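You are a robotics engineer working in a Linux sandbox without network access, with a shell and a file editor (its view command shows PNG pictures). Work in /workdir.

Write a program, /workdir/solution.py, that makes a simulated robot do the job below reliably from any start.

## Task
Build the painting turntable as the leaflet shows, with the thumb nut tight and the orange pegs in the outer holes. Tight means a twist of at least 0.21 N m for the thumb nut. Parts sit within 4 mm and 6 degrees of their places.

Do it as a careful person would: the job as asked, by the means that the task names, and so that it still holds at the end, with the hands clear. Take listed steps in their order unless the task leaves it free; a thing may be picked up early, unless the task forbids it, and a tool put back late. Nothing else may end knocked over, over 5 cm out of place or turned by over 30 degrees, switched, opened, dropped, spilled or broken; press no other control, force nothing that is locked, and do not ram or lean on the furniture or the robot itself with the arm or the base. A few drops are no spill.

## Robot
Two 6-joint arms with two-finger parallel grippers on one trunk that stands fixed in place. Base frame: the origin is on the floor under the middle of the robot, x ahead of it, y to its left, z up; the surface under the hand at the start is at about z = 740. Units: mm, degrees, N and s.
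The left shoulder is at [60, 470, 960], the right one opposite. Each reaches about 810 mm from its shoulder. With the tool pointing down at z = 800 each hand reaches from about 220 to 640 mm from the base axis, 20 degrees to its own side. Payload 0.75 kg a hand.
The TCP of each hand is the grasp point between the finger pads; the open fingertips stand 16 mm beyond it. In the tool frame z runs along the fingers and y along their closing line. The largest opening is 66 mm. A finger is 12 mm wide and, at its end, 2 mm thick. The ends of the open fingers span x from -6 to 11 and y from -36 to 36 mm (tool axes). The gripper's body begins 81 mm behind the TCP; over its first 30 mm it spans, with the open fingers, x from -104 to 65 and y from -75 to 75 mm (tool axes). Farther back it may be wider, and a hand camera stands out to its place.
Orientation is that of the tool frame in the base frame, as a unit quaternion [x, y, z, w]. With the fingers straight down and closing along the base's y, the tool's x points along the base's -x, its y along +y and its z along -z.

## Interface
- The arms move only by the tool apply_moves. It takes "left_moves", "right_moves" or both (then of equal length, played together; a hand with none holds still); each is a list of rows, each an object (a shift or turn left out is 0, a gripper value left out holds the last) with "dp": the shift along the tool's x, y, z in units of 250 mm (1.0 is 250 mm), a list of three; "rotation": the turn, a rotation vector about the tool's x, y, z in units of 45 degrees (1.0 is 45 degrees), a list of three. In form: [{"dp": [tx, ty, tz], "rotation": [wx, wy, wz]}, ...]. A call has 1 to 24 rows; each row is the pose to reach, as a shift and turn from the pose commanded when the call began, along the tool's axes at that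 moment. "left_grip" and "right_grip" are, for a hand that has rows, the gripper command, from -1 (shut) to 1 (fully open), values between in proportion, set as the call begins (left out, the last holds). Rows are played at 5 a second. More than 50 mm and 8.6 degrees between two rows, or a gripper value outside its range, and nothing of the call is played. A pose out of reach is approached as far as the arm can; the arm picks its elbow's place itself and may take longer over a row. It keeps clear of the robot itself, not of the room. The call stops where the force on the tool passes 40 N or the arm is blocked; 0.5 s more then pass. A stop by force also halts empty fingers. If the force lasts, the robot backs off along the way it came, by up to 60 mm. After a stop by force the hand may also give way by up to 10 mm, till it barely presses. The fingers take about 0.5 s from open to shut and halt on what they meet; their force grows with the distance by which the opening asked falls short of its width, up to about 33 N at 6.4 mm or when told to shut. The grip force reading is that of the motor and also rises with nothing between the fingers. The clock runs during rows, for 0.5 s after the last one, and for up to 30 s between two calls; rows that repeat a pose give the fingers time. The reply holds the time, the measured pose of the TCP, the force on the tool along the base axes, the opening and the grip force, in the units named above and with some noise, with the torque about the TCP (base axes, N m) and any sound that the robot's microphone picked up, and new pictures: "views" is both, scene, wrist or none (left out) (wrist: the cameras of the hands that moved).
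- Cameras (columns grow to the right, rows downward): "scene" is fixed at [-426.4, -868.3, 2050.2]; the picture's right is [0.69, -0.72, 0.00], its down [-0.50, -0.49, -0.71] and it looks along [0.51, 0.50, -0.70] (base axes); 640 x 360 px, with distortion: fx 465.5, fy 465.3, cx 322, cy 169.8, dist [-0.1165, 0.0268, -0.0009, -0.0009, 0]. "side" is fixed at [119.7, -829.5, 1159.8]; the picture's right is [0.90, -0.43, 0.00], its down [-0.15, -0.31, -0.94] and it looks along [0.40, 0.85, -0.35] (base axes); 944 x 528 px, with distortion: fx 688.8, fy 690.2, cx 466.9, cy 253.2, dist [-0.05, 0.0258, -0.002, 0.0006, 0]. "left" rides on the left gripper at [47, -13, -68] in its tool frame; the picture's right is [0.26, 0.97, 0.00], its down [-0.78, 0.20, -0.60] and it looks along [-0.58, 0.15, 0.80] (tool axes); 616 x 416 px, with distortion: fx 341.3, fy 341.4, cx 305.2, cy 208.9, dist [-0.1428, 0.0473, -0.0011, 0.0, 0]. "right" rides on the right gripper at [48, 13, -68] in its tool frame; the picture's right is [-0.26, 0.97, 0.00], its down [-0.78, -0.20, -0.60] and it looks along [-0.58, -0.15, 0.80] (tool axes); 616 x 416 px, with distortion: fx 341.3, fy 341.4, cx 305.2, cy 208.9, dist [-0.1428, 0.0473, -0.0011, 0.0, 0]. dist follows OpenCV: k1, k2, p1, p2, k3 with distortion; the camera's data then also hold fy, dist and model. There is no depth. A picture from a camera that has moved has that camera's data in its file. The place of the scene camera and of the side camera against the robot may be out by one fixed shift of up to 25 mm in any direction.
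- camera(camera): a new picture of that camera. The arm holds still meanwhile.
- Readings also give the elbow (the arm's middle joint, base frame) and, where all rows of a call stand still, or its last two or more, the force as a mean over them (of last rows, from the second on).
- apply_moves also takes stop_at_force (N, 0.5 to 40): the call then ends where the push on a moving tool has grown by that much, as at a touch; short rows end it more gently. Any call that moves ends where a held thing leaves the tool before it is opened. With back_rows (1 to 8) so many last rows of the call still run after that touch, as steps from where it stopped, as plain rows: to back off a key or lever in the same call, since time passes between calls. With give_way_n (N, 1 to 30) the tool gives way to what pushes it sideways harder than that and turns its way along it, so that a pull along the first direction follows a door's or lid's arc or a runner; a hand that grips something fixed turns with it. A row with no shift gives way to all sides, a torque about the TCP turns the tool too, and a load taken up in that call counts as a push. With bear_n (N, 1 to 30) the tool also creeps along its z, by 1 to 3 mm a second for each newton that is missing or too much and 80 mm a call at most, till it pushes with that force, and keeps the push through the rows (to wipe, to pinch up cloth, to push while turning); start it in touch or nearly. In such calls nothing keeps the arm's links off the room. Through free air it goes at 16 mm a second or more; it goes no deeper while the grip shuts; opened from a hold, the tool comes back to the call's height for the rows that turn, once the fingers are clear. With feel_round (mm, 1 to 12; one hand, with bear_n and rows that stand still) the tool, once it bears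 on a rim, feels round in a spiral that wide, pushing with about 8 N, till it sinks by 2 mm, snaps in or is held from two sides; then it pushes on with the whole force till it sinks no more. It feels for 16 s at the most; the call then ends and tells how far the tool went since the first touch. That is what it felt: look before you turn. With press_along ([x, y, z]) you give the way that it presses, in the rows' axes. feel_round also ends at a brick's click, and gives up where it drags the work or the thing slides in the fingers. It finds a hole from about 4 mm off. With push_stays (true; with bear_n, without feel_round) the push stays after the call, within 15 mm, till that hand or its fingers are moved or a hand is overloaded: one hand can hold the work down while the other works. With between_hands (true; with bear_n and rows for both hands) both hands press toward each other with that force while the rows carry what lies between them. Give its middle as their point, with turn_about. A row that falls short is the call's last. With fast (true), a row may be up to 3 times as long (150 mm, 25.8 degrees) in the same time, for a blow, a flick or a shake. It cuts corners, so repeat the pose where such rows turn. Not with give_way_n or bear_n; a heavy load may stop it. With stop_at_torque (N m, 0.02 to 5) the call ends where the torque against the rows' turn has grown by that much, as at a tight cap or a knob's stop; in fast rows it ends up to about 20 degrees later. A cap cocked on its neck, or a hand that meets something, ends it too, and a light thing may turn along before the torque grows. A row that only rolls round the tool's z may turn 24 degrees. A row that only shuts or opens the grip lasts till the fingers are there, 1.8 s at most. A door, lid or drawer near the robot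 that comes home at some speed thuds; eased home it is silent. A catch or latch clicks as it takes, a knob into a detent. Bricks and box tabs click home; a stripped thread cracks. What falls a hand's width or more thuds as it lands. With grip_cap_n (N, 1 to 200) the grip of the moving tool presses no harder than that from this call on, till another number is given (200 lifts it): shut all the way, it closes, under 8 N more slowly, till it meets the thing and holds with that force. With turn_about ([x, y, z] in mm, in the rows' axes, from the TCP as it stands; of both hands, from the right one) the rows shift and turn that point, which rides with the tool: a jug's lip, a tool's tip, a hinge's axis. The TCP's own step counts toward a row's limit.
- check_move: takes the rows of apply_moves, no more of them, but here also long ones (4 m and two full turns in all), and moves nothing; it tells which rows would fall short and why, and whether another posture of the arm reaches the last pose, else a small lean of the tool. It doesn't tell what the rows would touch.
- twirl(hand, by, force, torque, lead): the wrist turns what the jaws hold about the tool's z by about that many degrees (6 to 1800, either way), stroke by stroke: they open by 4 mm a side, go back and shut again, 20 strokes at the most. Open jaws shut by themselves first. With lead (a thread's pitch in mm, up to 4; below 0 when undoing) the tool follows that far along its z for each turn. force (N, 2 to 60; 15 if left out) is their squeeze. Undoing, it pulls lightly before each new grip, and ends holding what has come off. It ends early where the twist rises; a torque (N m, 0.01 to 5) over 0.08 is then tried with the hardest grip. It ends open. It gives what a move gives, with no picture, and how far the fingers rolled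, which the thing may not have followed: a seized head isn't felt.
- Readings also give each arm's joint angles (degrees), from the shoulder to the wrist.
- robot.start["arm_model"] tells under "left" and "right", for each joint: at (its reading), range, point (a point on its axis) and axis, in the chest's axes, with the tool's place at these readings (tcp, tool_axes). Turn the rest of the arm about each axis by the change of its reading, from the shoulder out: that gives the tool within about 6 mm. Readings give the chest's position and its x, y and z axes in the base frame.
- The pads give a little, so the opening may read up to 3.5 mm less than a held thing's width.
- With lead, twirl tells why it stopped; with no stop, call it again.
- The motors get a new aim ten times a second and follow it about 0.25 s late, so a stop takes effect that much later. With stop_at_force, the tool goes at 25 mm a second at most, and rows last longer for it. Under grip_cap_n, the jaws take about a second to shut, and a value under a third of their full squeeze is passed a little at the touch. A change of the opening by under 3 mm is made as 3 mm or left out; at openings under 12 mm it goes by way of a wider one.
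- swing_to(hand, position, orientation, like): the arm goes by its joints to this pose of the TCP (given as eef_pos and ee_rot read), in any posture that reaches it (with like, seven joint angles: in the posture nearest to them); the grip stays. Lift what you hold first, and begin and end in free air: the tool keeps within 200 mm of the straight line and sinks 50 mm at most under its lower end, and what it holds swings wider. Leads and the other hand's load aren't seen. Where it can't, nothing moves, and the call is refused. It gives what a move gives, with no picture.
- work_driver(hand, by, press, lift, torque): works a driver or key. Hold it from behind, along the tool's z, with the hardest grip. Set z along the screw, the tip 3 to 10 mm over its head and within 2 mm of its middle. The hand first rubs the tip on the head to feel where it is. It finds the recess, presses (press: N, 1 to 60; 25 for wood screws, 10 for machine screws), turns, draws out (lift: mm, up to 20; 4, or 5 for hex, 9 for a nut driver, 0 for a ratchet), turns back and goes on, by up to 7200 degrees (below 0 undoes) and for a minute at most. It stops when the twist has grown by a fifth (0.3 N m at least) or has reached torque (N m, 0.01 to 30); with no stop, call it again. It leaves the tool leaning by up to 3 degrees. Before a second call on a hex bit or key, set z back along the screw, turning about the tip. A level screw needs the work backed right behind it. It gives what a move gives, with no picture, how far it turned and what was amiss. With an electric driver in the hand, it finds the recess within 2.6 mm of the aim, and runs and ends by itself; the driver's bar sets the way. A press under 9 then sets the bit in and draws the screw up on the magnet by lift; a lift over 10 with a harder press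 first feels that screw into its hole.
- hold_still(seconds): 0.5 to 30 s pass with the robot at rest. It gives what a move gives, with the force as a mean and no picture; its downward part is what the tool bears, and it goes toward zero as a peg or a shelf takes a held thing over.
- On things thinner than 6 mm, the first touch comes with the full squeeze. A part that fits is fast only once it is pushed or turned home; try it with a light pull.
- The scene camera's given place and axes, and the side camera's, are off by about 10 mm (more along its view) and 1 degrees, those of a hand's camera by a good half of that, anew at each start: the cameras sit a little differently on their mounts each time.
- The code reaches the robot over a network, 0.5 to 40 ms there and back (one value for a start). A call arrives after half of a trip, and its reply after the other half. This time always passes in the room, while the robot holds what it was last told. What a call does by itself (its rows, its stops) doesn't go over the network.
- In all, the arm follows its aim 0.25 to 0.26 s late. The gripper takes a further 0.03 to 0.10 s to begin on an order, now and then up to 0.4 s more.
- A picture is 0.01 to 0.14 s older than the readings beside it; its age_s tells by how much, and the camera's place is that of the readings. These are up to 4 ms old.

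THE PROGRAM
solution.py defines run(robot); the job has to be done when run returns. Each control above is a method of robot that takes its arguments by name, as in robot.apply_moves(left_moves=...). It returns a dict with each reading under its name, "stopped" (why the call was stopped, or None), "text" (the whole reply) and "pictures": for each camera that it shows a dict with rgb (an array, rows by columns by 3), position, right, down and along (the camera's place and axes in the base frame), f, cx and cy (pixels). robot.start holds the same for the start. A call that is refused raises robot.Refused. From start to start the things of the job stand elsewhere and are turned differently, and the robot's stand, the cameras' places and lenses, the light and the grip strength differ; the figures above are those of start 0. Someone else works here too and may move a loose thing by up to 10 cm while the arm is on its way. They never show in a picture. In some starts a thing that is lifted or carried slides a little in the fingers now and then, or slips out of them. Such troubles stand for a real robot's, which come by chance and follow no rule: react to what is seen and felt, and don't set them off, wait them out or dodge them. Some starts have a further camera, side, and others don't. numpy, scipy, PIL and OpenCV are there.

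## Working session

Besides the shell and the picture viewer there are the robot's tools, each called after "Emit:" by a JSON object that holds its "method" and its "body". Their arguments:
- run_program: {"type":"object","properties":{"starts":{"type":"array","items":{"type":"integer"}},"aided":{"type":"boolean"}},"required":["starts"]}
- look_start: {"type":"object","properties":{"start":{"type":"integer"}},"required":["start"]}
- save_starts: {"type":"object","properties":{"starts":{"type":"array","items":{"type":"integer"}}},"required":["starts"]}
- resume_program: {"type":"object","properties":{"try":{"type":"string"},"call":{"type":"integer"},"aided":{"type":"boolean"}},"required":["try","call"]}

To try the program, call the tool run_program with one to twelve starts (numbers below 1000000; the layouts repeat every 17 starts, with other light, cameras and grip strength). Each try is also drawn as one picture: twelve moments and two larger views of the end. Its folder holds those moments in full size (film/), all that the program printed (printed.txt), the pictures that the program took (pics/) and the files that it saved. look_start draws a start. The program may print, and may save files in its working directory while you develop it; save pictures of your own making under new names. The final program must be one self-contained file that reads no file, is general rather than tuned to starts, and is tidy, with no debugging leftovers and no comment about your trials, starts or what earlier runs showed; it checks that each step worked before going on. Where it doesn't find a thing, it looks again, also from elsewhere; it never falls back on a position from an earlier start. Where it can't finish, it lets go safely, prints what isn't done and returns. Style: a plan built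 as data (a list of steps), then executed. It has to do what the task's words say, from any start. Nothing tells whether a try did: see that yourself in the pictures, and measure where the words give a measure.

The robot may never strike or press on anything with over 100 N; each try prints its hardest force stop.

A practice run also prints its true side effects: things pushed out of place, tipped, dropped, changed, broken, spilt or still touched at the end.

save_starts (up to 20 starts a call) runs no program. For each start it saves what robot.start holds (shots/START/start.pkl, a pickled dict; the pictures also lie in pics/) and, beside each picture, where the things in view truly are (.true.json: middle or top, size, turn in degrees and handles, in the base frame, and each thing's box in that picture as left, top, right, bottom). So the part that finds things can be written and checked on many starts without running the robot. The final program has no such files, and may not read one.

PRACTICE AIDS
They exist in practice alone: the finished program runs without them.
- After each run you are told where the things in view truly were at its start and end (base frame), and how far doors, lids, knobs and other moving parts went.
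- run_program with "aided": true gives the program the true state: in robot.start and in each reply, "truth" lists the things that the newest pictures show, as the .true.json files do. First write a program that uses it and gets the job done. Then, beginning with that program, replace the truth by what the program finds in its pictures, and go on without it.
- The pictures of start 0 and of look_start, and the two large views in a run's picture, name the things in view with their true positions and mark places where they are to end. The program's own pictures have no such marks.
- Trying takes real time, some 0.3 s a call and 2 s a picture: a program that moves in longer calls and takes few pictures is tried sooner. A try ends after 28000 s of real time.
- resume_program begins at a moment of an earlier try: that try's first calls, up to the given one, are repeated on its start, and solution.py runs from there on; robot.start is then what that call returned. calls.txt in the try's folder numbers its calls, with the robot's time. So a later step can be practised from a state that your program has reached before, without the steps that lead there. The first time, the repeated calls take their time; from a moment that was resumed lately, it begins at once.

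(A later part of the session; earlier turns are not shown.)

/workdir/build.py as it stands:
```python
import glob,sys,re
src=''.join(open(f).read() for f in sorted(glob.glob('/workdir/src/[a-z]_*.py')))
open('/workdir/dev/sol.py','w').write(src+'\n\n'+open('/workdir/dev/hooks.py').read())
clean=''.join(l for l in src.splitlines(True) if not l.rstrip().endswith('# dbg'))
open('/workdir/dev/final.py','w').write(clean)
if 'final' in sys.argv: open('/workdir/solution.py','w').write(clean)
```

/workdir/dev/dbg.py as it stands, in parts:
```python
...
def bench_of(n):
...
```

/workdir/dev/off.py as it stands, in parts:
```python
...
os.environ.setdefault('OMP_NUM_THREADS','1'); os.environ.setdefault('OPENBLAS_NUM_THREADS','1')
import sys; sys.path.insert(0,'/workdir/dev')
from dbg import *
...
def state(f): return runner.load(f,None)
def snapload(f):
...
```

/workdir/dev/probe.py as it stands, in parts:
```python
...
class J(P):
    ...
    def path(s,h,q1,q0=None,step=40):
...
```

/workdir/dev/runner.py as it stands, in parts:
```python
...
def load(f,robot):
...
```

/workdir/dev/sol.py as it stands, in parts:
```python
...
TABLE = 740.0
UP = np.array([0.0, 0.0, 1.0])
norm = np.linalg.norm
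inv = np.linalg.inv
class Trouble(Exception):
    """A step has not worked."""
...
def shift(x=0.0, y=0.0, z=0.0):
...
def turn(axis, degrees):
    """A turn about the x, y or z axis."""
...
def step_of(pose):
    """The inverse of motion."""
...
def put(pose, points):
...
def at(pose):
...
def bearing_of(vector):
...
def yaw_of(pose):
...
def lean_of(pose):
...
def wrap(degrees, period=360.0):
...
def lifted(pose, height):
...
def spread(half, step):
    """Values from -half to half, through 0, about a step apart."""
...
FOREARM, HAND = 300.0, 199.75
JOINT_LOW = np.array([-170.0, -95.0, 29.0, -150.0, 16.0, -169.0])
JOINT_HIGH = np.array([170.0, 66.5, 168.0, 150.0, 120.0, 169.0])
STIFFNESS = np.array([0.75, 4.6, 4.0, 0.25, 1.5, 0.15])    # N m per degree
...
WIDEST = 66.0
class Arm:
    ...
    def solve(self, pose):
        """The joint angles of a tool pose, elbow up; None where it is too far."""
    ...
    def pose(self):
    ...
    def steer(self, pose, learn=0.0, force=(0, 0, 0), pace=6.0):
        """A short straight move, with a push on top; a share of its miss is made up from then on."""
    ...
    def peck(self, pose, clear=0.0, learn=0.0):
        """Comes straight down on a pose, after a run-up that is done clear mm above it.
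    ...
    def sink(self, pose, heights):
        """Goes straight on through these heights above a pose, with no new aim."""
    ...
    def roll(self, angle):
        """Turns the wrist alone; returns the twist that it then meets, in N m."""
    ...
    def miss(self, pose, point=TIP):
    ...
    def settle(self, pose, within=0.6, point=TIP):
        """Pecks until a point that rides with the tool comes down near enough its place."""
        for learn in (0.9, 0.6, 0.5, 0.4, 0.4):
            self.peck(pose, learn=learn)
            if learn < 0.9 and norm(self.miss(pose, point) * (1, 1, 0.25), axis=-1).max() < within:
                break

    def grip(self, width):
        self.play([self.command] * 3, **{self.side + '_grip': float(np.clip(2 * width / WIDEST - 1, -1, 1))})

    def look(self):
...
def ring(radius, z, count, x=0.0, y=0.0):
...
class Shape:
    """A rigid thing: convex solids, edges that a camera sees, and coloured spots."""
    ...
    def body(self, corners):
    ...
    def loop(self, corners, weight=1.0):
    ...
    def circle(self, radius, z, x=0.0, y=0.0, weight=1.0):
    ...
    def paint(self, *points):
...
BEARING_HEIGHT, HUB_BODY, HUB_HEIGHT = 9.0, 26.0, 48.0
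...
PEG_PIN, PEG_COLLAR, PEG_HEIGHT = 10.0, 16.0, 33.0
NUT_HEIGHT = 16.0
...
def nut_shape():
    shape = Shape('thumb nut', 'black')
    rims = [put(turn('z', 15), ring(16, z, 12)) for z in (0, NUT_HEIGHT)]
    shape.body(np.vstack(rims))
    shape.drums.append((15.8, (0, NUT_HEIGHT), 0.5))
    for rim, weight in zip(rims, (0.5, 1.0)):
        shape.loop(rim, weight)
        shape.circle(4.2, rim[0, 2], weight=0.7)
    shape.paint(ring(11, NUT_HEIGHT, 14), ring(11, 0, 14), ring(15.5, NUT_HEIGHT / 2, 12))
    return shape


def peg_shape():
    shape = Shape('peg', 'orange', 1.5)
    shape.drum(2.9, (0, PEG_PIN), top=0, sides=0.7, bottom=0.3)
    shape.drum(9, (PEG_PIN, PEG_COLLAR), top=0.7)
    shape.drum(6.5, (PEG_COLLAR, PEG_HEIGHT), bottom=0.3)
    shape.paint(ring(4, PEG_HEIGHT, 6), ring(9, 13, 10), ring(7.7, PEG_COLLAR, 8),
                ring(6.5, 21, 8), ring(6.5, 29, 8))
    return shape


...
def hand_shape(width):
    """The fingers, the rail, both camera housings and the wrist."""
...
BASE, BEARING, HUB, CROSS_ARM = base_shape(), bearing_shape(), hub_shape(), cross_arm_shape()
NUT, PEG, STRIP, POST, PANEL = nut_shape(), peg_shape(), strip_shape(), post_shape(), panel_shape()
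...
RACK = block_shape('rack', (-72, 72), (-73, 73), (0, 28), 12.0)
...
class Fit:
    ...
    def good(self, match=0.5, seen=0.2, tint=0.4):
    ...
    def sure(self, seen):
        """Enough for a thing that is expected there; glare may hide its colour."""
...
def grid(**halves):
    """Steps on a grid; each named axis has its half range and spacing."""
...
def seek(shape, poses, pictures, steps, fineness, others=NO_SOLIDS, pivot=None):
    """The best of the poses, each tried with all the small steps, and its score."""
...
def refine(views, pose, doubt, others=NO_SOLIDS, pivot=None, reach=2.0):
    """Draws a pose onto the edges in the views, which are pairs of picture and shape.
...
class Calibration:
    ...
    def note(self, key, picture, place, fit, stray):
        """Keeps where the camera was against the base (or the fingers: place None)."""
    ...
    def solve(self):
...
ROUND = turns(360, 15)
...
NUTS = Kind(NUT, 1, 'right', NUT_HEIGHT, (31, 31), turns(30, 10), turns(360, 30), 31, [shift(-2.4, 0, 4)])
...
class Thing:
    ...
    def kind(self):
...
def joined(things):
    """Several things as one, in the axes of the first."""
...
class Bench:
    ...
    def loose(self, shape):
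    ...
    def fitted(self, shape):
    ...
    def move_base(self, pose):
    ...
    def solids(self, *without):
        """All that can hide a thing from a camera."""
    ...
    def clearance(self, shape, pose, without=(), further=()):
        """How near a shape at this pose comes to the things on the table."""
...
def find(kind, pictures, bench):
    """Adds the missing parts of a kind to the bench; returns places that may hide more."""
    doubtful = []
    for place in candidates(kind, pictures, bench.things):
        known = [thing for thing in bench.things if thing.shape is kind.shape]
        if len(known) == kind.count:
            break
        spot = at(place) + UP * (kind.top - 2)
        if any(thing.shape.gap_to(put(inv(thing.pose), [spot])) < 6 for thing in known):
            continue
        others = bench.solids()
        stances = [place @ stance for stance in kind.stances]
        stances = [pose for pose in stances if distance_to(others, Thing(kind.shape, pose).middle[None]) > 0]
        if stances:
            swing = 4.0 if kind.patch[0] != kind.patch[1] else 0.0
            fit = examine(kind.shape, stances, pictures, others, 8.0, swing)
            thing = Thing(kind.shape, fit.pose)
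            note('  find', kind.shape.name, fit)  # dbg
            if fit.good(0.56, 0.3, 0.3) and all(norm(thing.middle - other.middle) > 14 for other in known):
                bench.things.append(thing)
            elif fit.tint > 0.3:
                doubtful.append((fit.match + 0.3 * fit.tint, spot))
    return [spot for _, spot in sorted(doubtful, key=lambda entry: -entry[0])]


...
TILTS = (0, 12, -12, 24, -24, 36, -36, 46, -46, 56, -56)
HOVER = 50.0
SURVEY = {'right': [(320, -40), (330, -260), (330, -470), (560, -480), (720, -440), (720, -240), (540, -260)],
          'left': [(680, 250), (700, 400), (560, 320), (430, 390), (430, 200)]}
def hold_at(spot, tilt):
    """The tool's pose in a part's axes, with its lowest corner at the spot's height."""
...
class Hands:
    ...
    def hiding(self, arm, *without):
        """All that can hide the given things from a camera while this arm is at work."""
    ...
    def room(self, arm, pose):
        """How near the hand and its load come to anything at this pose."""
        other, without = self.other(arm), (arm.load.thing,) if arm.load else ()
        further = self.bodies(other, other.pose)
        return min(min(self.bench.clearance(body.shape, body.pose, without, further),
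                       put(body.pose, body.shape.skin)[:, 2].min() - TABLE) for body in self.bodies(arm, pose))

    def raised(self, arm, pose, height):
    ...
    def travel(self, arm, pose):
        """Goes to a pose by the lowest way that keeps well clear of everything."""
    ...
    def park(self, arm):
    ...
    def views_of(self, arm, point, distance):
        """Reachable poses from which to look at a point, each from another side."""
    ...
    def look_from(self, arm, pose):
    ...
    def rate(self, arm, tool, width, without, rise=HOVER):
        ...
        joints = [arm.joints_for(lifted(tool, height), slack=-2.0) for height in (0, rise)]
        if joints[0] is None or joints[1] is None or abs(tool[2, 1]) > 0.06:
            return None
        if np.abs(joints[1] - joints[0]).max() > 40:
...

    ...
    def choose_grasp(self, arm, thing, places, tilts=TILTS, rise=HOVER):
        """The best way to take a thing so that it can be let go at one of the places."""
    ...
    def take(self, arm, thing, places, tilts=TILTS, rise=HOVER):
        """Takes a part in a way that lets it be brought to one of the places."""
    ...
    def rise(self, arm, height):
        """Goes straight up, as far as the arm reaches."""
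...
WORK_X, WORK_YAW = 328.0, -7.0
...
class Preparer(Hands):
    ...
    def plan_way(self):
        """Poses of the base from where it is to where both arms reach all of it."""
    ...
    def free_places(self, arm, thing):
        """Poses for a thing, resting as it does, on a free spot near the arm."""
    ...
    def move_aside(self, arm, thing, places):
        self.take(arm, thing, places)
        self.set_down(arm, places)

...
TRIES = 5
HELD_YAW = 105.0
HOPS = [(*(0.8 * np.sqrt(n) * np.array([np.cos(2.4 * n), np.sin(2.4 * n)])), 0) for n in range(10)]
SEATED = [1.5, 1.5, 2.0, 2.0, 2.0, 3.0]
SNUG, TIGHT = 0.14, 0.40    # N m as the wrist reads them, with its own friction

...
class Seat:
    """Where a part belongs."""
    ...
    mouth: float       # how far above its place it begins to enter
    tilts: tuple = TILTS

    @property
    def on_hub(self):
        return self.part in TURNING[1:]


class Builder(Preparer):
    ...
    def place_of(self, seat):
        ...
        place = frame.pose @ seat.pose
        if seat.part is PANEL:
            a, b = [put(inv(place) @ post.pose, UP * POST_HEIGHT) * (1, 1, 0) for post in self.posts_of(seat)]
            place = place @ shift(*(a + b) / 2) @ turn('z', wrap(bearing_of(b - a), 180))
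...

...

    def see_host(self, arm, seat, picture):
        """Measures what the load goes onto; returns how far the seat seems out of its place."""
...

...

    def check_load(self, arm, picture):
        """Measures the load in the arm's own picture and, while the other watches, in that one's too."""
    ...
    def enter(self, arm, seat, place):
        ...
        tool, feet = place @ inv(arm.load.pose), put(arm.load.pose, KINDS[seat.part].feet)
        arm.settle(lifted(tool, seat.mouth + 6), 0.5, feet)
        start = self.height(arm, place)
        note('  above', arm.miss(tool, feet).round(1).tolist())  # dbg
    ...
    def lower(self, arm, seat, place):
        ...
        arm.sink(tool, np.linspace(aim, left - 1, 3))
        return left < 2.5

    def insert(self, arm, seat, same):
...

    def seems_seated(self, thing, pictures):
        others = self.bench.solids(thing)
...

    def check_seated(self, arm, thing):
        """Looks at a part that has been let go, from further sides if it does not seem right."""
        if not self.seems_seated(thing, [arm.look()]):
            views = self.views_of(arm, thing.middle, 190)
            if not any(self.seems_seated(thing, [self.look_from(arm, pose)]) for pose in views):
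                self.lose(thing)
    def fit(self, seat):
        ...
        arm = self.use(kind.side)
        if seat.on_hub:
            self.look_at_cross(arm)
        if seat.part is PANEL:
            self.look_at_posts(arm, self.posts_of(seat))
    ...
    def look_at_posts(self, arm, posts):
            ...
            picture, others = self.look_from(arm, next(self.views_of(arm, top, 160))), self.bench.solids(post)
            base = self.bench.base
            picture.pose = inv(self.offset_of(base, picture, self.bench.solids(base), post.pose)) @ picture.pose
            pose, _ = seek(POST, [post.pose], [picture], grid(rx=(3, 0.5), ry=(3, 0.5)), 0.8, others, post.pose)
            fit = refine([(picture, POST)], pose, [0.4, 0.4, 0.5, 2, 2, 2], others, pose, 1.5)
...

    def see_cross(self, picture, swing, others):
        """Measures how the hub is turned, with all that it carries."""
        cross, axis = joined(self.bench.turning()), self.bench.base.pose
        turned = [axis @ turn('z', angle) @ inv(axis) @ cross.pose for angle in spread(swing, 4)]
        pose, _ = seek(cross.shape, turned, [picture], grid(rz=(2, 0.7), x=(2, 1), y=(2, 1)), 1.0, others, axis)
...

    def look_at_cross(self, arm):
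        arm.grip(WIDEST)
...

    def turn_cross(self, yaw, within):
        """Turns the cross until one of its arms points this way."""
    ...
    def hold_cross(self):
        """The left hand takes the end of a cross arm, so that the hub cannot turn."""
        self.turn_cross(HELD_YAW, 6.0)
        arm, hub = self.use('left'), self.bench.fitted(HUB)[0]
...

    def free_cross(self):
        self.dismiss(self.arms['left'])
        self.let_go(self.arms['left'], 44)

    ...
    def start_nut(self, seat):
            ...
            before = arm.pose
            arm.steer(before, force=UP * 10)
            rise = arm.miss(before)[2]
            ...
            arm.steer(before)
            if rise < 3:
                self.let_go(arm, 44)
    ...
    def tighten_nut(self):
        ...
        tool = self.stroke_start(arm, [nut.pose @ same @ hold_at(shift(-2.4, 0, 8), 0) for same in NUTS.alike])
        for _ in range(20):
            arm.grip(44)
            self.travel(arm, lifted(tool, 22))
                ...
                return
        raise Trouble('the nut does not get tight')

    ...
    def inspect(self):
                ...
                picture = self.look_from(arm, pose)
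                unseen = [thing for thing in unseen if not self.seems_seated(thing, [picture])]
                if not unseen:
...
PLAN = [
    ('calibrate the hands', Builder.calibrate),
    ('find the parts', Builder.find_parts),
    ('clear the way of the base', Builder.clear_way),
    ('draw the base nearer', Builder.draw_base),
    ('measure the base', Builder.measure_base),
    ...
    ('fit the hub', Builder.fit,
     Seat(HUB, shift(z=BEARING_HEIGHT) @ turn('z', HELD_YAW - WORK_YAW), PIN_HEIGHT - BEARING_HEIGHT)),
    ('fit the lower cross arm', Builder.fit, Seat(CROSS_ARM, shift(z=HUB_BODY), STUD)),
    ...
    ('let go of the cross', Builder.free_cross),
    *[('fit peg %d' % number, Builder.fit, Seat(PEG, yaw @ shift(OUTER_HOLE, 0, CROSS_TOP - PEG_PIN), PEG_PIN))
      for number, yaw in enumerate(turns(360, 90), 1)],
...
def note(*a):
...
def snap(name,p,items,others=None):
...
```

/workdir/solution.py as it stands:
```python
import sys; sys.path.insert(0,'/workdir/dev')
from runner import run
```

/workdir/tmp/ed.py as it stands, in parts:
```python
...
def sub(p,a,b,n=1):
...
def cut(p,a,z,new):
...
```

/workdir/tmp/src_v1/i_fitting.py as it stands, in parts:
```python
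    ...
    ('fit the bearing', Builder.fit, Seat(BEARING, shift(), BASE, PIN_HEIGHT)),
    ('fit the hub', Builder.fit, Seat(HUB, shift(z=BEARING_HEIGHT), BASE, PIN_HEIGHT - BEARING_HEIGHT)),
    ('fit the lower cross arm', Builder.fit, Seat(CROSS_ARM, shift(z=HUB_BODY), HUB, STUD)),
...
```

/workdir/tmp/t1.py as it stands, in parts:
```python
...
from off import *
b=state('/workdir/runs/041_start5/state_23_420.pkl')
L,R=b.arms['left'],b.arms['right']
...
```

View /workdir/tmp/m.png

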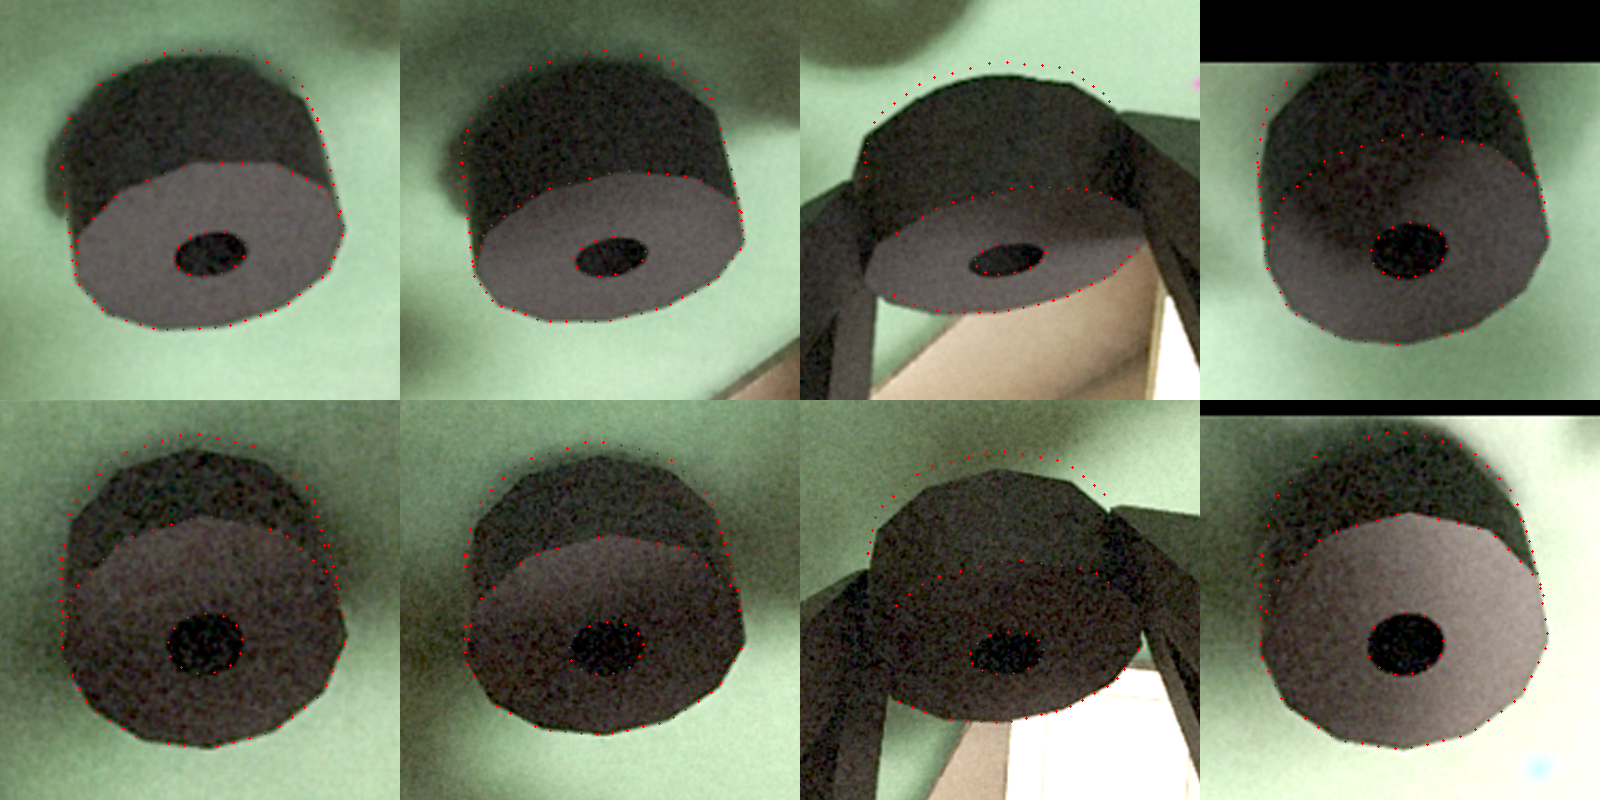

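```bash
cd /workdir && python3 - <<'E'
import sys; sys.path.insert(0,'/workdir/dev')
from off import *
def nut(h,r,hole=4.2):
    shape = Shape('thumb nut', 'black')
    rims = [put(turn('z', 15), ring(r, z, 12)) for z in (0, h)]
    shape.body(np.vstack(rims))
    shape.drums.append((r-.2, (0, h), 0.5))
    for rim, weight in zip(rims, (0.7, 1.0)):
        shape.loop(rim, weight)
        shape.circle(hole, rim[0, 2], weight=0.7)
    shape.paint(ring(11, h, 14), ring(11, 0, 14), ring(15.5, h / 2, 12))
    return shape
fs=['043_start5/snaps/0349_see_thumb_nut','043_start5/snaps/0352_see_thumb_nut','043_start5/snaps/0359_load_thumb_nut','043_start5/snaps/0369_see_thumb_nut','043_start0/snaps/0303_see_thumb_nut','043_start0/snaps/0309_see_thumb_nut','043_start0/snaps/0316_load_thumb_nut','043_start0/snaps/0325_see_thumb_nut','043_start5/snaps/0385_load_thumb_nut','043_start0/snaps/0341_load_thumb_nut']
D=[snapload('/workdir/runs/'+f+'.pkl') for f in fs]
for h in (13,13.5,14,14.5,15):
  for r in (15.5,16,16.5):
    sh=nut(h,r); out=[]
    for p,items,o in D:
        po=items[0][1]
        fits=[refine([(p,sh)],po@shift(z=16-h)@turn('z',a),[2,2,3,.1,.1,8],reach=1.5) for a in (0,10,20)]
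        f=max(fits,key=lambda f:f.match); out.append((f.match,at(f.pose)[2],wrap(yaw_of(f.pose)-yaw_of(po),30)))
    out=np.array(out); print(h,r,out[:,0].mean().round(3),out[:,0].round(2),out[[0,1,3,4,5,7],1].round(1),out[:,2].round(0))
E
```

```text
13 15.5 0.726 [0.8  0.83 0.47 0.76 0.75 0.74 0.65 0.76 0.68 0.82] [746.  745.3 746.7 746.4 745.5 746.2] [-1.  1. -1. -0. -0.  0. -0. -0.  0.  0.]
13 16 0.742 [0.82 0.84 0.63 0.76 0.74 0.73 0.65 0.76 0.67 0.82] [743.9 743.8 744.4 743.8 743.7 743.7] [-1.  1. -8. -0.  0.  0. -0. -0.  0.  0.]
13 16.5 0.74 [0.82 0.83 0.66 0.76 0.72 0.72 0.65 0.76 0.67 0.81] [741.7 742.2 742.  741.1 741.9 741.1] [-1.  0. -1. -0.  0. -0. -1. -0.  0.  1.]
13.5 15.5 0.74 [0.81 0.84 0.7  0.76 0.73 0.69 0.63 0.76 0.68 0.82] [745.5 744.8 746.  745.5 744.8 745.7] [-1. -0. -3. -0. -0.  1. -1. -0.  0.  0.]
13.5 16 0.747 [0.82 0.85 0.68 0.76 0.73 0.73 0.65 0.76 0.69 0.82] [743.3 743.2 743.7 742.9 743.  743.2] [-1. -1. -2. -0. -0.  0. -0. -0.  0.  0.]
13.5 16.5 0.745 [0.81 0.83 0.71 0.76 0.71 0.72 0.65 0.76 0.68 0.82] [741.1 741.7 741.4 740.3 741.2 740.6] [-0.  0. -1. -0.  0.  0. -0. -0.  0.  0.]
14 15.5 0.704 [0.78 0.8  0.69 0.74 0.68 0.62 0.59 0.76 0.67 0.71] [744.9 744.3 745.6 744.8 744.5 745.2] [-1.  0.  7. -1. -2. -0.  1. -0.  1.  1.]
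14 16 0.731 [0.81 0.81 0.71 0.73 0.71 0.69 0.62 0.76 0.68 0.79] [742.8 742.8 743.3 742.2 742.4 742.7] [-1. -0. -2. -2.  1.  1. -0.  0.  0.  1.]
14 16.5 0.747 [0.81 0.84 0.72 0.74 0.72 0.73 0.64 0.76 0.68 0.84] [740.5 741.2 740.7 739.6 740.4 740.1] [-0. -1.  6.  1. -0. -0. -0. -0.  0.  0.]
14.5 15.5 0.682 [0.81 0.8  0.65 0.7  0.63 0.63 0.57 0.73 0.65 0.66] [744.6 743.8 744.9 745.2 744.1 744.7] [-0.  1. -9. -2. -0.  0.  1. -0.  1.  1.]
14.5 16 0.701 [0.8  0.81 0.74 0.71 0.62 0.6  0.6  0.75 0.67 0.7 ] [742.3 742.3 742.7 742.2 742.1 742.2] [-1.  1.  5.  1. -0.  0.  1. -0.  1.  1.]
14.5 16.5 0.713 [0.79 0.79 0.72 0.71 0.63 0.61 0.61 0.76 0.67 0.83] [740.  740.6 740.3 739.3 740.1 739.6] [-1.  0.  5.  0.  0.  0. -1. -0.  1.  1.]
15 15.5 0.671 [0.85 0.8  0.57 0.7  0.64 0.61 0.53 0.74 0.64 0.63] [744.  743.3 744.8 744.7 743.6 744.3] [ 0. -0.  9. -2. -0.  0.  2. -0.  0.  0.]
15 16 0.682 [0.83 0.8  0.66 0.69 0.6  0.63 0.6  0.73 0.65 0.63] [741.9 741.8 742.2 741.8 741.6 741.7] [-0.  1.  7. -6. -0.  0.  1. -0.  1.  1.]
15 16.5 0.69 [0.8  0.8  0.71 0.69 0.59 0.6  0.59 0.73 0.67 0.72] [739.6 740.2 739.9 738.9 739.7 739.1] [-1.  0.  5.  1. -0.  0.  1. -0.  1.  1.]
```

```bash
cd /workdir && python3 - <<'E'
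import sys; sys.path.insert(0,'/workdir/dev')
from off import *
b=state('/workdir/runs/043_start5/state_9_335.pkl')
L=b.arms['left']; L.offsets=L.offsets*0
for y in (45,20,0,-20):
  for tilt in (60,50):
    print('y',y,'tilt',tilt)
    for yaw in (70,80,90,100,110):
        tool=shift(331,y,803)@turn('z',yaw)@hold_at(shift(74,0,0),tilt)
        print('   ',yaw,[L.solve(lifted(tool,h)).round(0) for h in (0,47)])
import dbg
for n in range(17,34):
    be=bench_of(n)
    be=getattr(be,'bench',be)
    b.bench=be
    if not be.loose(RACK):
        panels = sorted(be.loose(PANEL), key=lambda panel: at(panel.pose)[1])
        middle = np.mean([at(panel.pose) for panel in panels], 0)
        be.things.append(Thing(RACK, shift(*middle[:2], TABLE) @ turn('z', yaw_of(panels[0].pose))))
    way=b.plan_way(); be.move_base(way[-1])
    out=[]
    for yaw in (70,80,90,100,110):
        tool=shift(*at(way[-1])[:2],803)@turn('z',yaw)@hold_at(shift(74,0,0),60)
        out.append(round(be.clearance(hand_shape(44),tool,(be.base,)),0))
    print(n,at(way[-1]).round(0),out,[round(t.pose[2,2]) for t in be.loose(CROSS_ARM)],[round(t.pose[2,2],1) for t in be.loose(PEG)])
E
```

```text
y 45 tilt 60
    70 [array([-27.,  38., 107., -77.,  62., -40.]), array([-27.,  31., 108., -74.,  64., -47.])]
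    80 [array([-28.,  34., 118., -90.,  55., -33.]), array([-28.,  26., 119., -85.,  56., -42.])]
    90 [array([ -31.,   30.,  127., -107.,   51.,  -25.]), array([ -31.,   21.,  128., -100.,   49.,  -35.])]
    100 [array([ -37.,   27.,  135., -127.,   48.,  -16.]), array([ -37.,   18.,  136., -120.,   43.,  -27.])]
    110 [array([ -45.,   26.,  140., -150.,   48.,   -8.]), array([ -45.,   15.,  141., -144.,   39.,  -16.])]
y 45 tilt 50
    70 [array([-30.,  34., 107., -68.,  55., -50.]), array([-30.,  27., 107., -64.,  57., -57.])]
    80 [array([-31.,  29., 117., -80.,  46., -46.]), array([-31.,  22., 117., -73.,  48., -56.])]
    90 [array([-35.,  25., 125., -96.,  39., -39.]), array([-35.,  17., 125., -86.,  39., -52.])]
    100 [array([ -40.,   22.,  132., -117.,   34.,  -30.]), array([ -40.,   14.,  132., -103.,   31.,  -46.])]
    110 [array([ -47.,   20.,  137., -143.,   30.,  -18.]), array([ -47.,   11.,  137., -129.,   23.,  -33.])]
y 20 tilt 60
    70 [array([-30.,  39., 104., -78.,  61., -42.]), array([-30.,  33., 105., -75.,  62., -49.])]
    80 [array([-32.,  35., 115., -92.,  54., -35.]), array([-32.,  27., 116., -87.,  54., -44.])]
    90 [array([ -35.,   31.,  124., -109.,   49.,  -27.]), array([ -35.,   23.,  125., -102.,   46.,  -37.])]
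    100 [array([ -41.,   29.,  131., -130.,   46.,  -18.]), array([ -41.,   19.,  132., -123.,   41.,  -28.])]
    110 [array([ -49.,   27.,  136., -153.,   45.,   -9.]), array([ -49.,   17.,  137., -148.,   37.,  -16.])]
y 20 tilt 50
    70 [array([-33.,  35., 104., -69.,  53., -53.]), array([-33.,  29., 104., -64.,  56., -60.])]
    80 [array([-35.,  31., 114., -81.,  45., -49.]), array([-35.,  24., 113., -74.,  47., -58.])]
    90 [array([-38.,  27., 122., -97.,  37., -42.]), array([-38.,  19., 122., -86.,  37., -55.])]
    100 [array([ -43.,   24.,  129., -118.,   31.,  -32.]), array([ -43.,   16.,  128., -104.,   28.,  -48.])]
    110 [array([ -50.,   22.,  133., -146.,   28.,  -18.]), array([ -50.,   13.,  133., -132.,   21.,  -33.])]
y 0 tilt 60
    70 [array([-32.,  41., 101., -79.,  60., -44.]), array([-32.,  34., 102., -76.,  61., -51.])]
    80 [array([-34.,  36., 112., -93.,  52., -37.]), array([-34.,  29., 113., -88.,  52., -46.])]
    90 [array([ -38.,   32.,  121., -110.,   47.,  -29.]), array([ -38.,   24.,  122., -104.,   45.,  -39.])]
    100 [array([ -44.,   30.,  129., -132.,   44.,  -19.]), array([ -44.,   21.,  129., -124.,   39.,  -28.])]
    110 [array([ -51.,   28.,  133., -155.,   42.,   -9.]), array([ -51.,   18.,  134., -150.,   35.,  -15.])]
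y 0 tilt 50
    70 [array([-35.,  37., 101., -69.,  53., -55.]), array([-35.,  31., 101., -64.,  55., -62.])]
    80 [array([-37.,  32., 111., -81.,  44., -51.]), array([-37.,  25., 111., -74.,  45., -61.])]
    90 [array([-41.,  28., 119., -97.,  36., -44.]), array([-41.,  21., 119., -86.,  36., -57.])]
    100 [array([ -46.,   25.,  125., -119.,   30.,  -34.]), array([ -46.,   17.,  125., -104.,   26.,  -50.])]
    110 [array([ -52.,   24.,  130., -147.,   25.,  -19.]), array([ -52.,   15.,  129., -133.,   19.,  -34.])]
y -20 tilt 60
    70 [array([-34.,  42.,  99., -80.,  59., -46.]), array([-34.,  35.,  99., -76.,  60., -53.])]
    80 [array([-37.,  37., 110., -94.,  51., -39.]), array([-37.,  30., 110., -88.,  51., -48.])]
    90 [array([ -40.,   33.,  119., -112.,   45.,  -30.]), array([ -40.,   25.,  119., -104.,   43.,  -40.])]
    100 [array([ -46.,   31.,  125., -133.,   42.,  -20.]), array([ -46.,   22.,  126., -126.,   37.,  -29.])]
    110 [array([ -53.,   29.,  130., -158.,   40.,   -9.]), array([ -53.,   20.,  130., -153.,   32.,  -15.])]
y -20 tilt 50
    70 [array([-37.,  38.,  98., -69.,  52., -58.]), array([-37.,  32.,  97., -64.,  54., -65.])]
    80 [array([-39.,  34., 108., -81.,  43., -54.]), array([-39.,  27., 107., -74.,  44., -63.])]
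    90 [array([-43.,  30., 116., -97.,  34., -47.]), array([-43.,  23., 116., -86.,  34., -60.])]
    100 [array([ -48.,   27.,  122., -119.,   28.,  -36.]), array([ -48.,   19.,  122., -104.,   25.,  -53.])]
    110 [array([ -55.,   25.,  126., -149.,   23.,  -19.]), array([ -55.,   17.,  126., -134.,   17.,  -34.])]
17 [328.  45. 768.] [np.float64(-9.0), np.float64(-18.0), np.float64(5.0), np.float64(12.0), np.float64(14.0)] [-1, 1] [np.float64(1.0), np.float64(1.0), np.float64(1.0), np.float64(1.0)]
18 [328.  45. 768.] [np.float64(16.0), np.float64(24.0), 30.0, 30.0, np.float64(14.0)] [1, -1] [np.float64(1.0), np.float64(1.0), np.float64(1.0), np.float64(1.0)]
19 [328.  45. 768.] [np.float64(-11.0), np.float64(-8.0), np.float64(-7.0), np.float64(15.0), np.float64(14.0)] [-1, 1] [np.float64(1.0), np.float64(1.0), np.float64(1.0), np.float64(1.0)]
20 [328.   0. 768.] [np.float64(-6.0), np.float64(13.0), 30.0, 30.0, np.float64(14.0)] [1, -1] [np.float64(1.0), np.float64(1.0), np.float64(1.0), np.float64(1.0)]
21 [328.  30. 768.] [np.float64(-19.0), np.float64(-2.0), np.float64(8.0), np.float64(24.0), np.float64(14.0)] [-1, 1] [np.float64(1.0), np.float64(1.0), np.float64(1.0), np.float64(-0.1)]
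22 [328.  45. 768.] [np.float64(-13.0), np.float64(-14.0), np.float64(7.0), np.float64(17.0), np.float64(14.0)] [-1, 1] [np.float64(1.0), np.float64(1.0), np.float64(1.0), np.float64(1.0)]
23 [328.  40. 768.] [np.float64(-9.0), np.float64(21.0), 30.0, 30.0, np.float64(14.0)] [1, -1] [np.float64(1.0), np.float64(1.0), np.float64(1.0), np.float64(1.0)]
24 [328.  45. 769.] [np.float64(-15.0), np.float64(-17.0), np.float64(15.0), np.float64(16.0), np.float64(14.0)] [-1, 1] [np.float64(1.0), np.float64(1.0), np.float64(1.0), np.float64(1.0)]
25 [328.  45. 768.] [np.float64(-15.0), np.float64(-21.0), np.float64(-8.0), np.float64(5.0), np.float64(14.0)] [-1, 1] [np.float64(1.0), np.float64(1.0), np.float64(1.0)]
26 [328.  30. 768.] [np.float64(-14.0), np.float64(-9.0), np.float64(-4.0), np.float64(5.0), np.float64(14.0)] [-1, 1] [np.float64(1.0), np.float64(1.0), np.float64(-0.1), np.float64(-0.1)]
27 [328.  45. 768.] [np.float64(-7.0), np.float64(-2.0), np.float64(3.0), np.float64(28.0), np.float64(14.0)] [-1, 1] [np.float64(1.0), np.float64(1.0), np.float64(1.0), np.float64(1.0)]
28 [328.  45. 768.] [np.float64(-20.0), np.float64(5.0), np.float64(14.0), np.float64(22.0), np.float64(14.0)] [-1, 1] [np.float64(1.0), np.float64(1.0), np.float64(1.0), np.float64(1.0)]
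29 [328.  45. 768.] [np.float64(8.0), np.float64(9.0), 30.0, 30.0, np.float64(14.0)] [-1, 1] [np.float64(1.0), np.float64(1.0), np.float64(1.0), np.float64(1.0)]
30 [328.  45. 768.] [np.float64(-9.0), np.float64(-21.0), np.float64(-5.0), np.float64(5.0), np.float64(14.0)] [-1, 1] [np.float64(1.0), np.float64(1.0), np.float64(1.0), np.float64(-0.1)]
31 [328.  45. 768.] [np.float64(4.0), np.float64(18.0), np.float64(21.0), 30.0, np.float64(14.0)] [-1, 1] [np.float64(1.0), np.float64(1.0), np.float64(1.0)]
32 [328.  45. 768.] [np.float64(-1.0), np.float64(14.0), 30.0, 30.0, np.float64(14.0)] [-1, 1] [np.float64(1.0), np.float64(1.0), np.float64(1.0), np.float64(1.0)]
33 [328.  45. 768.] [np.float64(-11.0), np.float64(3.0), np.float64(14.0), 30.0, np.float64(14.0)] [1, -1] [np.float64(1.0), np.float64(1.0), np.float64(1.0)]
```

```bash
cd /workdir && cat tmp/ed.py && cp -r src tmp/src_v3 && python3 - <<'E'
import pickle
s=pickle.load(open([f for f in __import__('glob').glob('/workdir/shots/*/start.pkl')][0],'rb'))
print(s['arm_model']['left']['range'])
E
```

```text
A,B,C,D,E,F,G,H,I=['/workdir/src/'+n+'.py' for n in 'a_geometry b_arm c_shapes d_picture e_calibration f_finding g_handling h_building i_fitting'.split()]
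J='/workdir/src/j_plan.py'
def sub(p,a,b,n=1):
    s=open(p).read(); assert s.count(a)>=1,(p,a); assert n==0 or s.count(a)==1,('many',p,a); open(p,'w').write(s.replace(a,b))
def cut(p,a,z,new):
    s=open(p).read(); i=s.index(a); j=s.index(z,i+1) if z else len(s); open(p,'w').write(s[:i]+new+s[j:])
[[-175.0, 175.0], [-104.0, 70.0], [0.0, 0.0], [2.0, 178.0], [-175.0, 175.0], [-105.0, 126.0], [-175.0, 175.0]]
```

```bash
cd /workdir && python3 - <<'E'
import sys; sys.path.insert(0,'/workdir/tmp')
from ed import *
sub(B,"29.0, -150.0, 16.0","29.0, -162.0, 16.0"); sub(B,"168.0, 150.0, 120.0","168.0, 162.0, 120.0")
cut(B,"        for learn in (0.9, 0.6, 0.5, 0.4, 0.4):","    def grip(",'''        for number, learn in enumerate([0.9, 0.6, 0.5] + [0.35] * 7):
            self.peck(pose, learn=learn)
            if number and norm(self.miss(pose, point) * (1, 1, 0.25), axis=-1).max() < within + max(0, number - 3) / 8:
                break

''')
cut(C,"    rims = [put(turn('z', 15)","def peg_shape",'''    rims = [put(turn('z', 15), ring(16.1, z, 12)) for z in (2.6, NUT_HEIGHT)]
    shape.body(np.vstack(rims))
    shape.body(np.r_[ring(8, 0, 8), ring(8, 2.6, 8)])
    shape.drums.append((15.9, (2.6, NUT_HEIGHT), 0.5))
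    for rim, weight in zip(rims, (0.7, 1.0)):
        shape.loop(rim, weight)
    shape.circle(4.2, NUT_HEIGHT, weight=0.7)
    shape.paint(ring(11, NUT_HEIGHT, 14), ring(15.6, 9, 12))
    return shape


''')
sub(I,'''    tilts: tuple = TILTS

''','''    tilts: tuple = TILTS
    give: float = 0.0  # how far the seat sinks under a light push

''')
sub(I,"HELD_YAW = 105.0","HELD_YAW = 104.0")
sub(I,"SNUG, TIGHT = 0.14, 0.40    # N m as the wrist reads them, with its own friction","SNUG, TIGHT = 0.07, 0.27    # N m beyond the twist of the freely running nut")
sub(I,'''        if seat.part is PANEL:
            a, b = [''','''        if seat.part is HUB:
            place = shift(*at(place)) @ turn('z', HELD_YAW)
        if seat.part is PANEL:
            a, b = [''')
cut(I,"    def see_host(","    def check_load(",'''    def look_at_work(self, arm):
        """Measures where the base stands and how the hub is turned."""
        base, standing = self.bench.base, self.bench.standing()
        frame, others = joined(standing), self.bench.solids(*standing)
        arm.grip(WIDEST)
        for distance, half in ((230, 10), (350, 110)):
            for view in self.views_of(arm, put(base.pose, UP * 30), distance):
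                picture = self.look_from(arm, view)
                poses = [shift(x, y) @ frame.pose @ turn('z', yaw) for yaw in spread((half - 10) / 5, 10)
                         for x, y in itertools.product(spread(half - 10, 34), repeat=2)]
                pose, _ = seek(frame.shape, poses, [picture], grid(x=(18, 3), y=(18, 3), rz=(5, 1.3)), 3.0, others)
                fit = refine([(picture, frame.shape)], pose, [4, 4, 1, 0.01, 0.01, 2], others, reach=4.0)
                note('  work', fit, 'was', base.pose)  # dbg
                snap('work', picture, [(frame.shape, fit.pose)], others)  # dbg
                if fit.good(0.6, 0.25):
                    self.bench.move_base(shift(*fit.pose[:2, 3], at(base.pose)[2]) @ turn('z', yaw_of(fit.pose)))
                    if not self.bench.turning() or self.see_cross(picture, 44, self.bench.solids(*self.bench.turning())):
                        return
        raise Trouble('the base and what it carries are not seen')

    def offset_of(self, things, picture, others, place, offset=np.eye(4), half=4.0):
        """How far things that are known to stand fast seem shifted in a picture, near a place."""
        host, pivot = joined(things), shift(*at(place))
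        pose = offset @ host.pose
        if half:
            pose, _ = seek(host.shape, [pose], [picture], grid(x=(half, 1), y=(half, 1)), 1.0, others)
        fit = refine([(picture, host.shape)], pose, [1.5, 1.5, 0.6, 0.2, 0.2, 0.4], others, pivot, 2.0)
        note('  host', things[0].shape.name, fit, 'change', step_of(inv(pivot) @ fit.pose @ inv(host.pose) @ pivot))  # dbg
        snap('host ' + things[0].shape.name, picture, [(host.shape, fit.pose)], others)  # dbg
        if half and fit.seen > 0.05 and fit.match < 0.4:
            raise Trouble('the base is not where it was')
        return fit.pose @ inv(host.pose) if fit.good(0.45, 0.04, 0.2) else offset

    def see_host(self, arm, seat, picture):
        """Measures what the load goes onto; returns how far the seat seems out of its place."""
        standing, turning = self.bench.standing(), self.bench.turning()
        offset = self.offset_of(standing, picture, self.hiding(arm, *standing), self.place_of(seat))
        if seat.on_hub and self.bench.fitted(CROSS_ARM):
            others = self.hiding(arm, *turning)
            self.see_cross(picture, 8, others, offset)
            offset = self.offset_of(turning, picture, others, self.place_of(seat), offset, 0.0)
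        return offset

''')
sub(I,"        return left < 2.5\n","        return left < 2.5 - seat.give\n")
sub(I,'''        if seat.on_hub:
            self.look_at_cross(arm)
        if seat.part is PANEL:''','''        self.look_at_work(arm)
        if seat.part is PANEL:''')
sub(I,'''            base = self.bench.base
            picture.pose = inv(self.offset_of(base, picture, self.bench.solids(base), post.pose)) @ picture.pose
''','''            base = self.bench.base
            picture.pose = inv(self.offset_of([base], picture, self.bench.solids(base), post.pose)) @ picture.pose
''')
sub(I,'''    def see_cross(self, picture, swing, others):
        """Measures how the hub is turned, with all that it carries."""
        cross, axis = joined(self.bench.turning()), self.bench.base.pose
''','''    def see_cross(self, picture, swing, others, offset=np.eye(4)):
        """Measures how the hub is turned, with all that it carries."""
        cross, axis = joined(self.bench.turning()), offset @ self.bench.base.pose
        cross.pose = offset @ cross.pose
''')
cut(I,"    def look_at_cross(","    def turn_cross(","")
sub(I,"            self.look_at_cross(arm)\n            angle","            self.look_at_work(arm)\n            angle")
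sub(I,"self.turn_cross(HELD_YAW, 6.0)","self.turn_cross(HELD_YAW, 4.0)")
sub(I,'''    def free_cross(self):
''','''    def free_cross(self):
        self.park(self.arms['right'])
''')
sub(I,"arm.settle(lifted(tool, seat.mouth + 6), 0.5, feet)\n            arm.sink(tool, np.linspace(arm.miss(tool, feet)[2], seat.mouth - 5, 5))",
      "arm.settle(lifted(tool, seat.mouth + 7), 0.5, feet)\n            arm.sink(tool, np.linspace(arm.miss(tool, feet)[2], seat.mouth - 5, 5))")
sub(I,"arm.steer(before, force=UP * 10)","arm.steer(before, force=UP * 8)")
sub(I,"if rise < 3:","if rise < 5.5:")
cut(I,"        for _ in range(20):\n            arm.grip(44)","        raise Trouble('the nut does not get tight')",'''        running = [0.07]
        for _ in range(20):
            arm.grip(44)
            self.travel(arm, lifted(tool, 22))
            arm.peck(tool, 8, learn=0.5)
            arm.grip(0)
            if abs(arm.width - NUTS.width) > 4:
                raise Trouble('the nut is not on the stud')
            friction, turned, twists = np.median(running), 10.0, [0.0]
            twists.append(arm.roll(turned) - friction)
            while turned < 179 and np.mean(twists[-2:]) < TIGHT:
                angle = min(180 - turned, 34 if max(twists[-2:]) < SNUG else 5)
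                twists.append(arm.roll(angle) - friction)
                note('      . roll', angle, twists[-1], arm.width, arm.joints[5], arm.force, arm.reply['left_eef_pos'], arm.reply['left_force'])  # dbg
                turned += angle
            note('  stroke', turned, friction, np.round(twists[1:], 2), arm.width, arm.miss(tool, UP * 16).round(1))  # dbg
            running += [twist + friction for twist in twists[1:] if twist < SNUG]
            arm.roll(arm.joints[5] - arm.command[5])
            arm.grip(44)
            self.rise(arm, 22)
            if np.mean(twists[-2:]) >= TIGHT:
                return
''')
cut(I,"    def seems_seated(","    def check_seated(",'''    def seems_seated(self, thing, picture):
        if thing in self.bench.turning():
            self.see_cross(picture, 8, self.bench.solids(*self.bench.turning()))
        others = self.bench.solids(thing)
        pose, _ = seek(thing.shape, [thing.pose], [picture], grid(x=(3, 1), y=(3, 1)), 1.0, others)
        fit = refine([(picture, thing.shape)], pose, SEATED, others, reach=1.5)
        off = step_of(inv(thing.pose) @ fit.pose)
        note('fitted', thing.shape.name, fit, 'off', off.round(1))  # dbg
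        snap('fitted ' + thing.shape.name, picture, [(thing.shape, fit.pose)], others)  # dbg
        return fit.sure(0.1) and np.abs(off[1:3]).max() < 3.5 and norm(off[3:5]) < 5

''')
sub(I,"self.seems_seated(thing, [arm.look()])","self.seems_seated(thing, arm.look())")
sub(I,"self.seems_seated(thing, [self.look_from(arm, pose)])","self.seems_seated(thing, self.look_from(arm, pose))")
sub(I,"self.seems_seated(thing, [picture])","self.seems_seated(thing, picture)")
sub(J,"Seat(HUB, shift(z=BEARING_HEIGHT) @ turn('z', HELD_YAW - WORK_YAW), ","Seat(HUB, shift(z=BEARING_HEIGHT), ")
sub(J,"CROSS_TOP - PEG_PIN), PEG_PIN))","CROSS_TOP - PEG_PIN), PEG_PIN, give=2.5))")
sub(H,'''        self.take(arm, thing, places)
''','''        self.take(arm, thing, places, TILTS if abs(thing.pose[2, 2]) > 0.5 else LYING_TILTS)
''')
sub(G,"HOVER = 50.0\n","LYING_TILTS = tuple(sign * tilt for tilt in (70, 84, 98, 112, 126) for sign in (1, -1))\nHOVER = 50.0\n")
E
python3 build.py && python3 - <<'E'
import sys; sys.path.insert(0,'/workdir/dev')
from off import *
import time
b=state('/workdir/runs/043_start5/state_9_335.pkl')
R=b.arms['right']
for n in (21,26,30):
    be=bench_of(n); be=getattr(be,'bench',be); b.bench=be
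    way=b.plan_way(); be.move_base(way[-1])
    be.things.append(Thing(HUB,shift(*at(be.base.pose))@shift(z=9)@turn('z',104),True))
    for peg in be.loose(PEG):
        if peg.pose[2,2]>.5: continue
        print(n,peg.middle.round(0),'head dir',bearing_of(peg.pose[:3,2]).round(0),'from shoulder',bearing_of(peg.middle-R.shoulder).round(0))
        seat=PLAN[13][2]
        t=time.time()
        g=b.choose_grasp(R,peg,[b.place_of(seat)@s for s in ROUND],TILTS,32); print('  direct',g and (g.cost,lean_of(g.tool)),time.time()-t)
        pl=b.free_places(R,peg)
        g=b.choose_grasp(R,peg,pl,LYING_TILTS); print('  aside',g and (g.cost,lean_of(g.tool)),time.time()-t)
        print('  spots',[bool(b.choose_grasp(R,Thing(PEG,s),[b.place_of(seat)@s for s in ROUND],TILTS,32)) for s in pl[::2]],time.time()-t)
E
```

```text
21 [ 568. -340.  748.] head dir 86.0 from shoulder 14.0
  direct None 0.04278922080993652
  aside (np.float64(13.333849074205665), np.float64(151.49985312759895)) 1.516101598739624
  spots [False, False, True, True, True, True, True, True, False, True, True, False] 10.787796020507812
26 [ 634. -383.  747.] head dir 88.0 from shoulder 9.0
  direct None 0.0368654727935791
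  aside (np.float64(18.007081868495522), np.float64(179.49996973052427)) 1.9798593521118164
  spots [True, False, True, True, True, True, False, False, False, True, True, True] 10.806812763214111
26 [ 526. -365.  748.] head dir 91.0 from shoulder 13.0
  direct (np.float64(12.185480054788284), np.float64(137.49995882006422)) 0.8801925182342529
  aside (np.float64(12.660645429867824), np.float64(151.49995882006422)) 2.2314722537994385
  spots [True, False, True, True, True, True, False, False, False, True, True, True] 11.670748710632324
30 [ 645. -345.  749.] head dir 96.0 from shoulder 12.0
  direct None 0.03784346580505371
  aside None 0.7868330478668213
  spots [False, False, True, True, True, True, True, True, False, False, False, True] 8.766657829284668
```

```bash
cd /workdir && python3 - <<'E'
import sys; sys.path.insert(0,'/workdir/tmp')
from ed import *
sub(G,"abs(tool[2, 1]) > 0.06:","abs(tool[2, 1]) > 0.3:")
sub(G,"[:, 2].min() - TABLE)\n            cost","[:, 2].min() - TABLE + 1)\n            cost")
sub(F,'''            thing = Thing(kind.shape, fit.pose)
''','''            fit.pose[2] = min((pose[2] for pose in stances), key=lambda row: norm((row - fit.pose[2]) * (9, 9, 9, 1)))
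            thing = Thing(kind.shape, fit.pose)
''')
sub(F,"fit.pose[2] = min((pose[2] for pose in stances), key=lambda row: norm((row - fit.pose[2]) * (9, 9, 9, 1)))","fit.pose[2, 3] = min(stances, key=lambda pose: norm((pose - fit.pose)[2] * (9, 9, 9, 1)))[2, 3]")
E
python3 build.py; echo '{"state":"/workdir/runs/043_start5/state_12_581.pkl","tries":2,"last":19}' > dev/cfg.json; ls runs/043_start5/state*
```

```text
runs/043_start5/state_10_346.pkl
runs/043_start5/state_11_410.pkl
runs/043_start5/state_12_581.pkl
runs/043_start5/state_13_585.pkl
runs/043_start5/state_1_41.pkl
runs/043_start5/state_2_68.pkl
runs/043_start5/state_3_114.pkl
runs/043_start5/state_4_172.pkl
runs/043_start5/state_5_193.pkl
runs/043_start5/state_6_230.pkl
runs/043_start5/state_7_263.pkl
runs/043_start5/state_8_299.pkl
runs/043_start5/state_9_335.pkl
```

Emit:
{"method": "resume_program", "body": {"try": "043_start5", "call": 581}}

```text
start 5: the program ran to its end; ended at 1689 s after 344 calls; force stops 0; side effects: none; picture: runs/044_start5/film.png
truly, at the start (base frame, mm): ball bearing middle [398.0, 79.0, 744.0], turned 139.0 degrees; turntable hub middle [290.0, -99.0, 764.0], turned -37.0 degrees; cross arm middle [452.0, -211.0, 746.0], turned -19.0 degrees; cross arm middle [682.0, -297.0, 746.0], turned -15.0 degrees; canvas peg middle [411.0, -319.0, 756.0], turned 104.0 degrees; grooved post middle [458.0, 407.0, 788.0], turned -81.0 degrees; splash panel middle [471.0, 308.0, 788.0], turned 11.0 degrees; canvas peg middle [418.0, -372.0, 756.0], turned -11.0 degrees; grooved post middle [624.0, 318.0, 788.0], turned -72.0 degrees; splash panel middle [478.0, 273.0, 788.0], turned 11.0 degrees; canvas peg middle [549.0, -140.0, 756.0], turned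 -7.0 degrees; grooved post middle [659.0, 256.0, 788.0], turned -86.0 degrees; splash panel middle [485.0, 237.0, 788.0], turned 11.0 degrees; canvas peg middle [637.0, -160.0, 756.0], turned -155.0 degrees; grooved post middle [654.0, 420.0, 788.0], turned -106.0 degrees; splash panel middle [491.0, 202.0, 788.0], turned 11.0 degrees
truly, at the end (base frame, mm): ball bearing middle [333.0, 47.0, 772.0], turned -111.0 degrees; turntable hub middle [333.0, 47.0, 801.0], turned -98.0 degrees; cross arm middle [333.0, 46.0, 809.0], turned 83.0 degrees; cross arm middle [333.0, 46.0, 809.0], turned -8.0 degrees; canvas peg middle [262.0, 56.0, 820.0], turned 126.0 degrees; grooved post middle [421.0, -65.0, 800.0], turned -96.0 degrees; splash panel middle [471.0, 308.0, 788.0], turned 11.0 degrees; canvas peg middle [342.0, 117.0, 820.0], turned -43.0 degrees; grooved post middle [624.0, 318.0, 788.0], turned -72.0 degrees; splash panel middle [478.0, 273.0, 788.0], turned 11.0 degrees; canvas peg middle [325.0, -26.0, 820.0], turned 140.0 degrees; grooved post middle [659.0, 256.0, 788.0], turned -86.0 degrees; splash panel middle [485.0, 237.0, 788.0], turned 11.0 degrees; canvas peg middle [404.0, 35.0, 820.0], turned -149.0 degrees; grooved post middle [654.0, 420.0, 788.0], turned -106.0 degrees; splash panel middle [491.0, 202.0, 788.0], turned 11.0 degrees
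Trouble in the step "fit peg 3": the peg was not where it had been
done wall 481 cpu 75 calls 925
```

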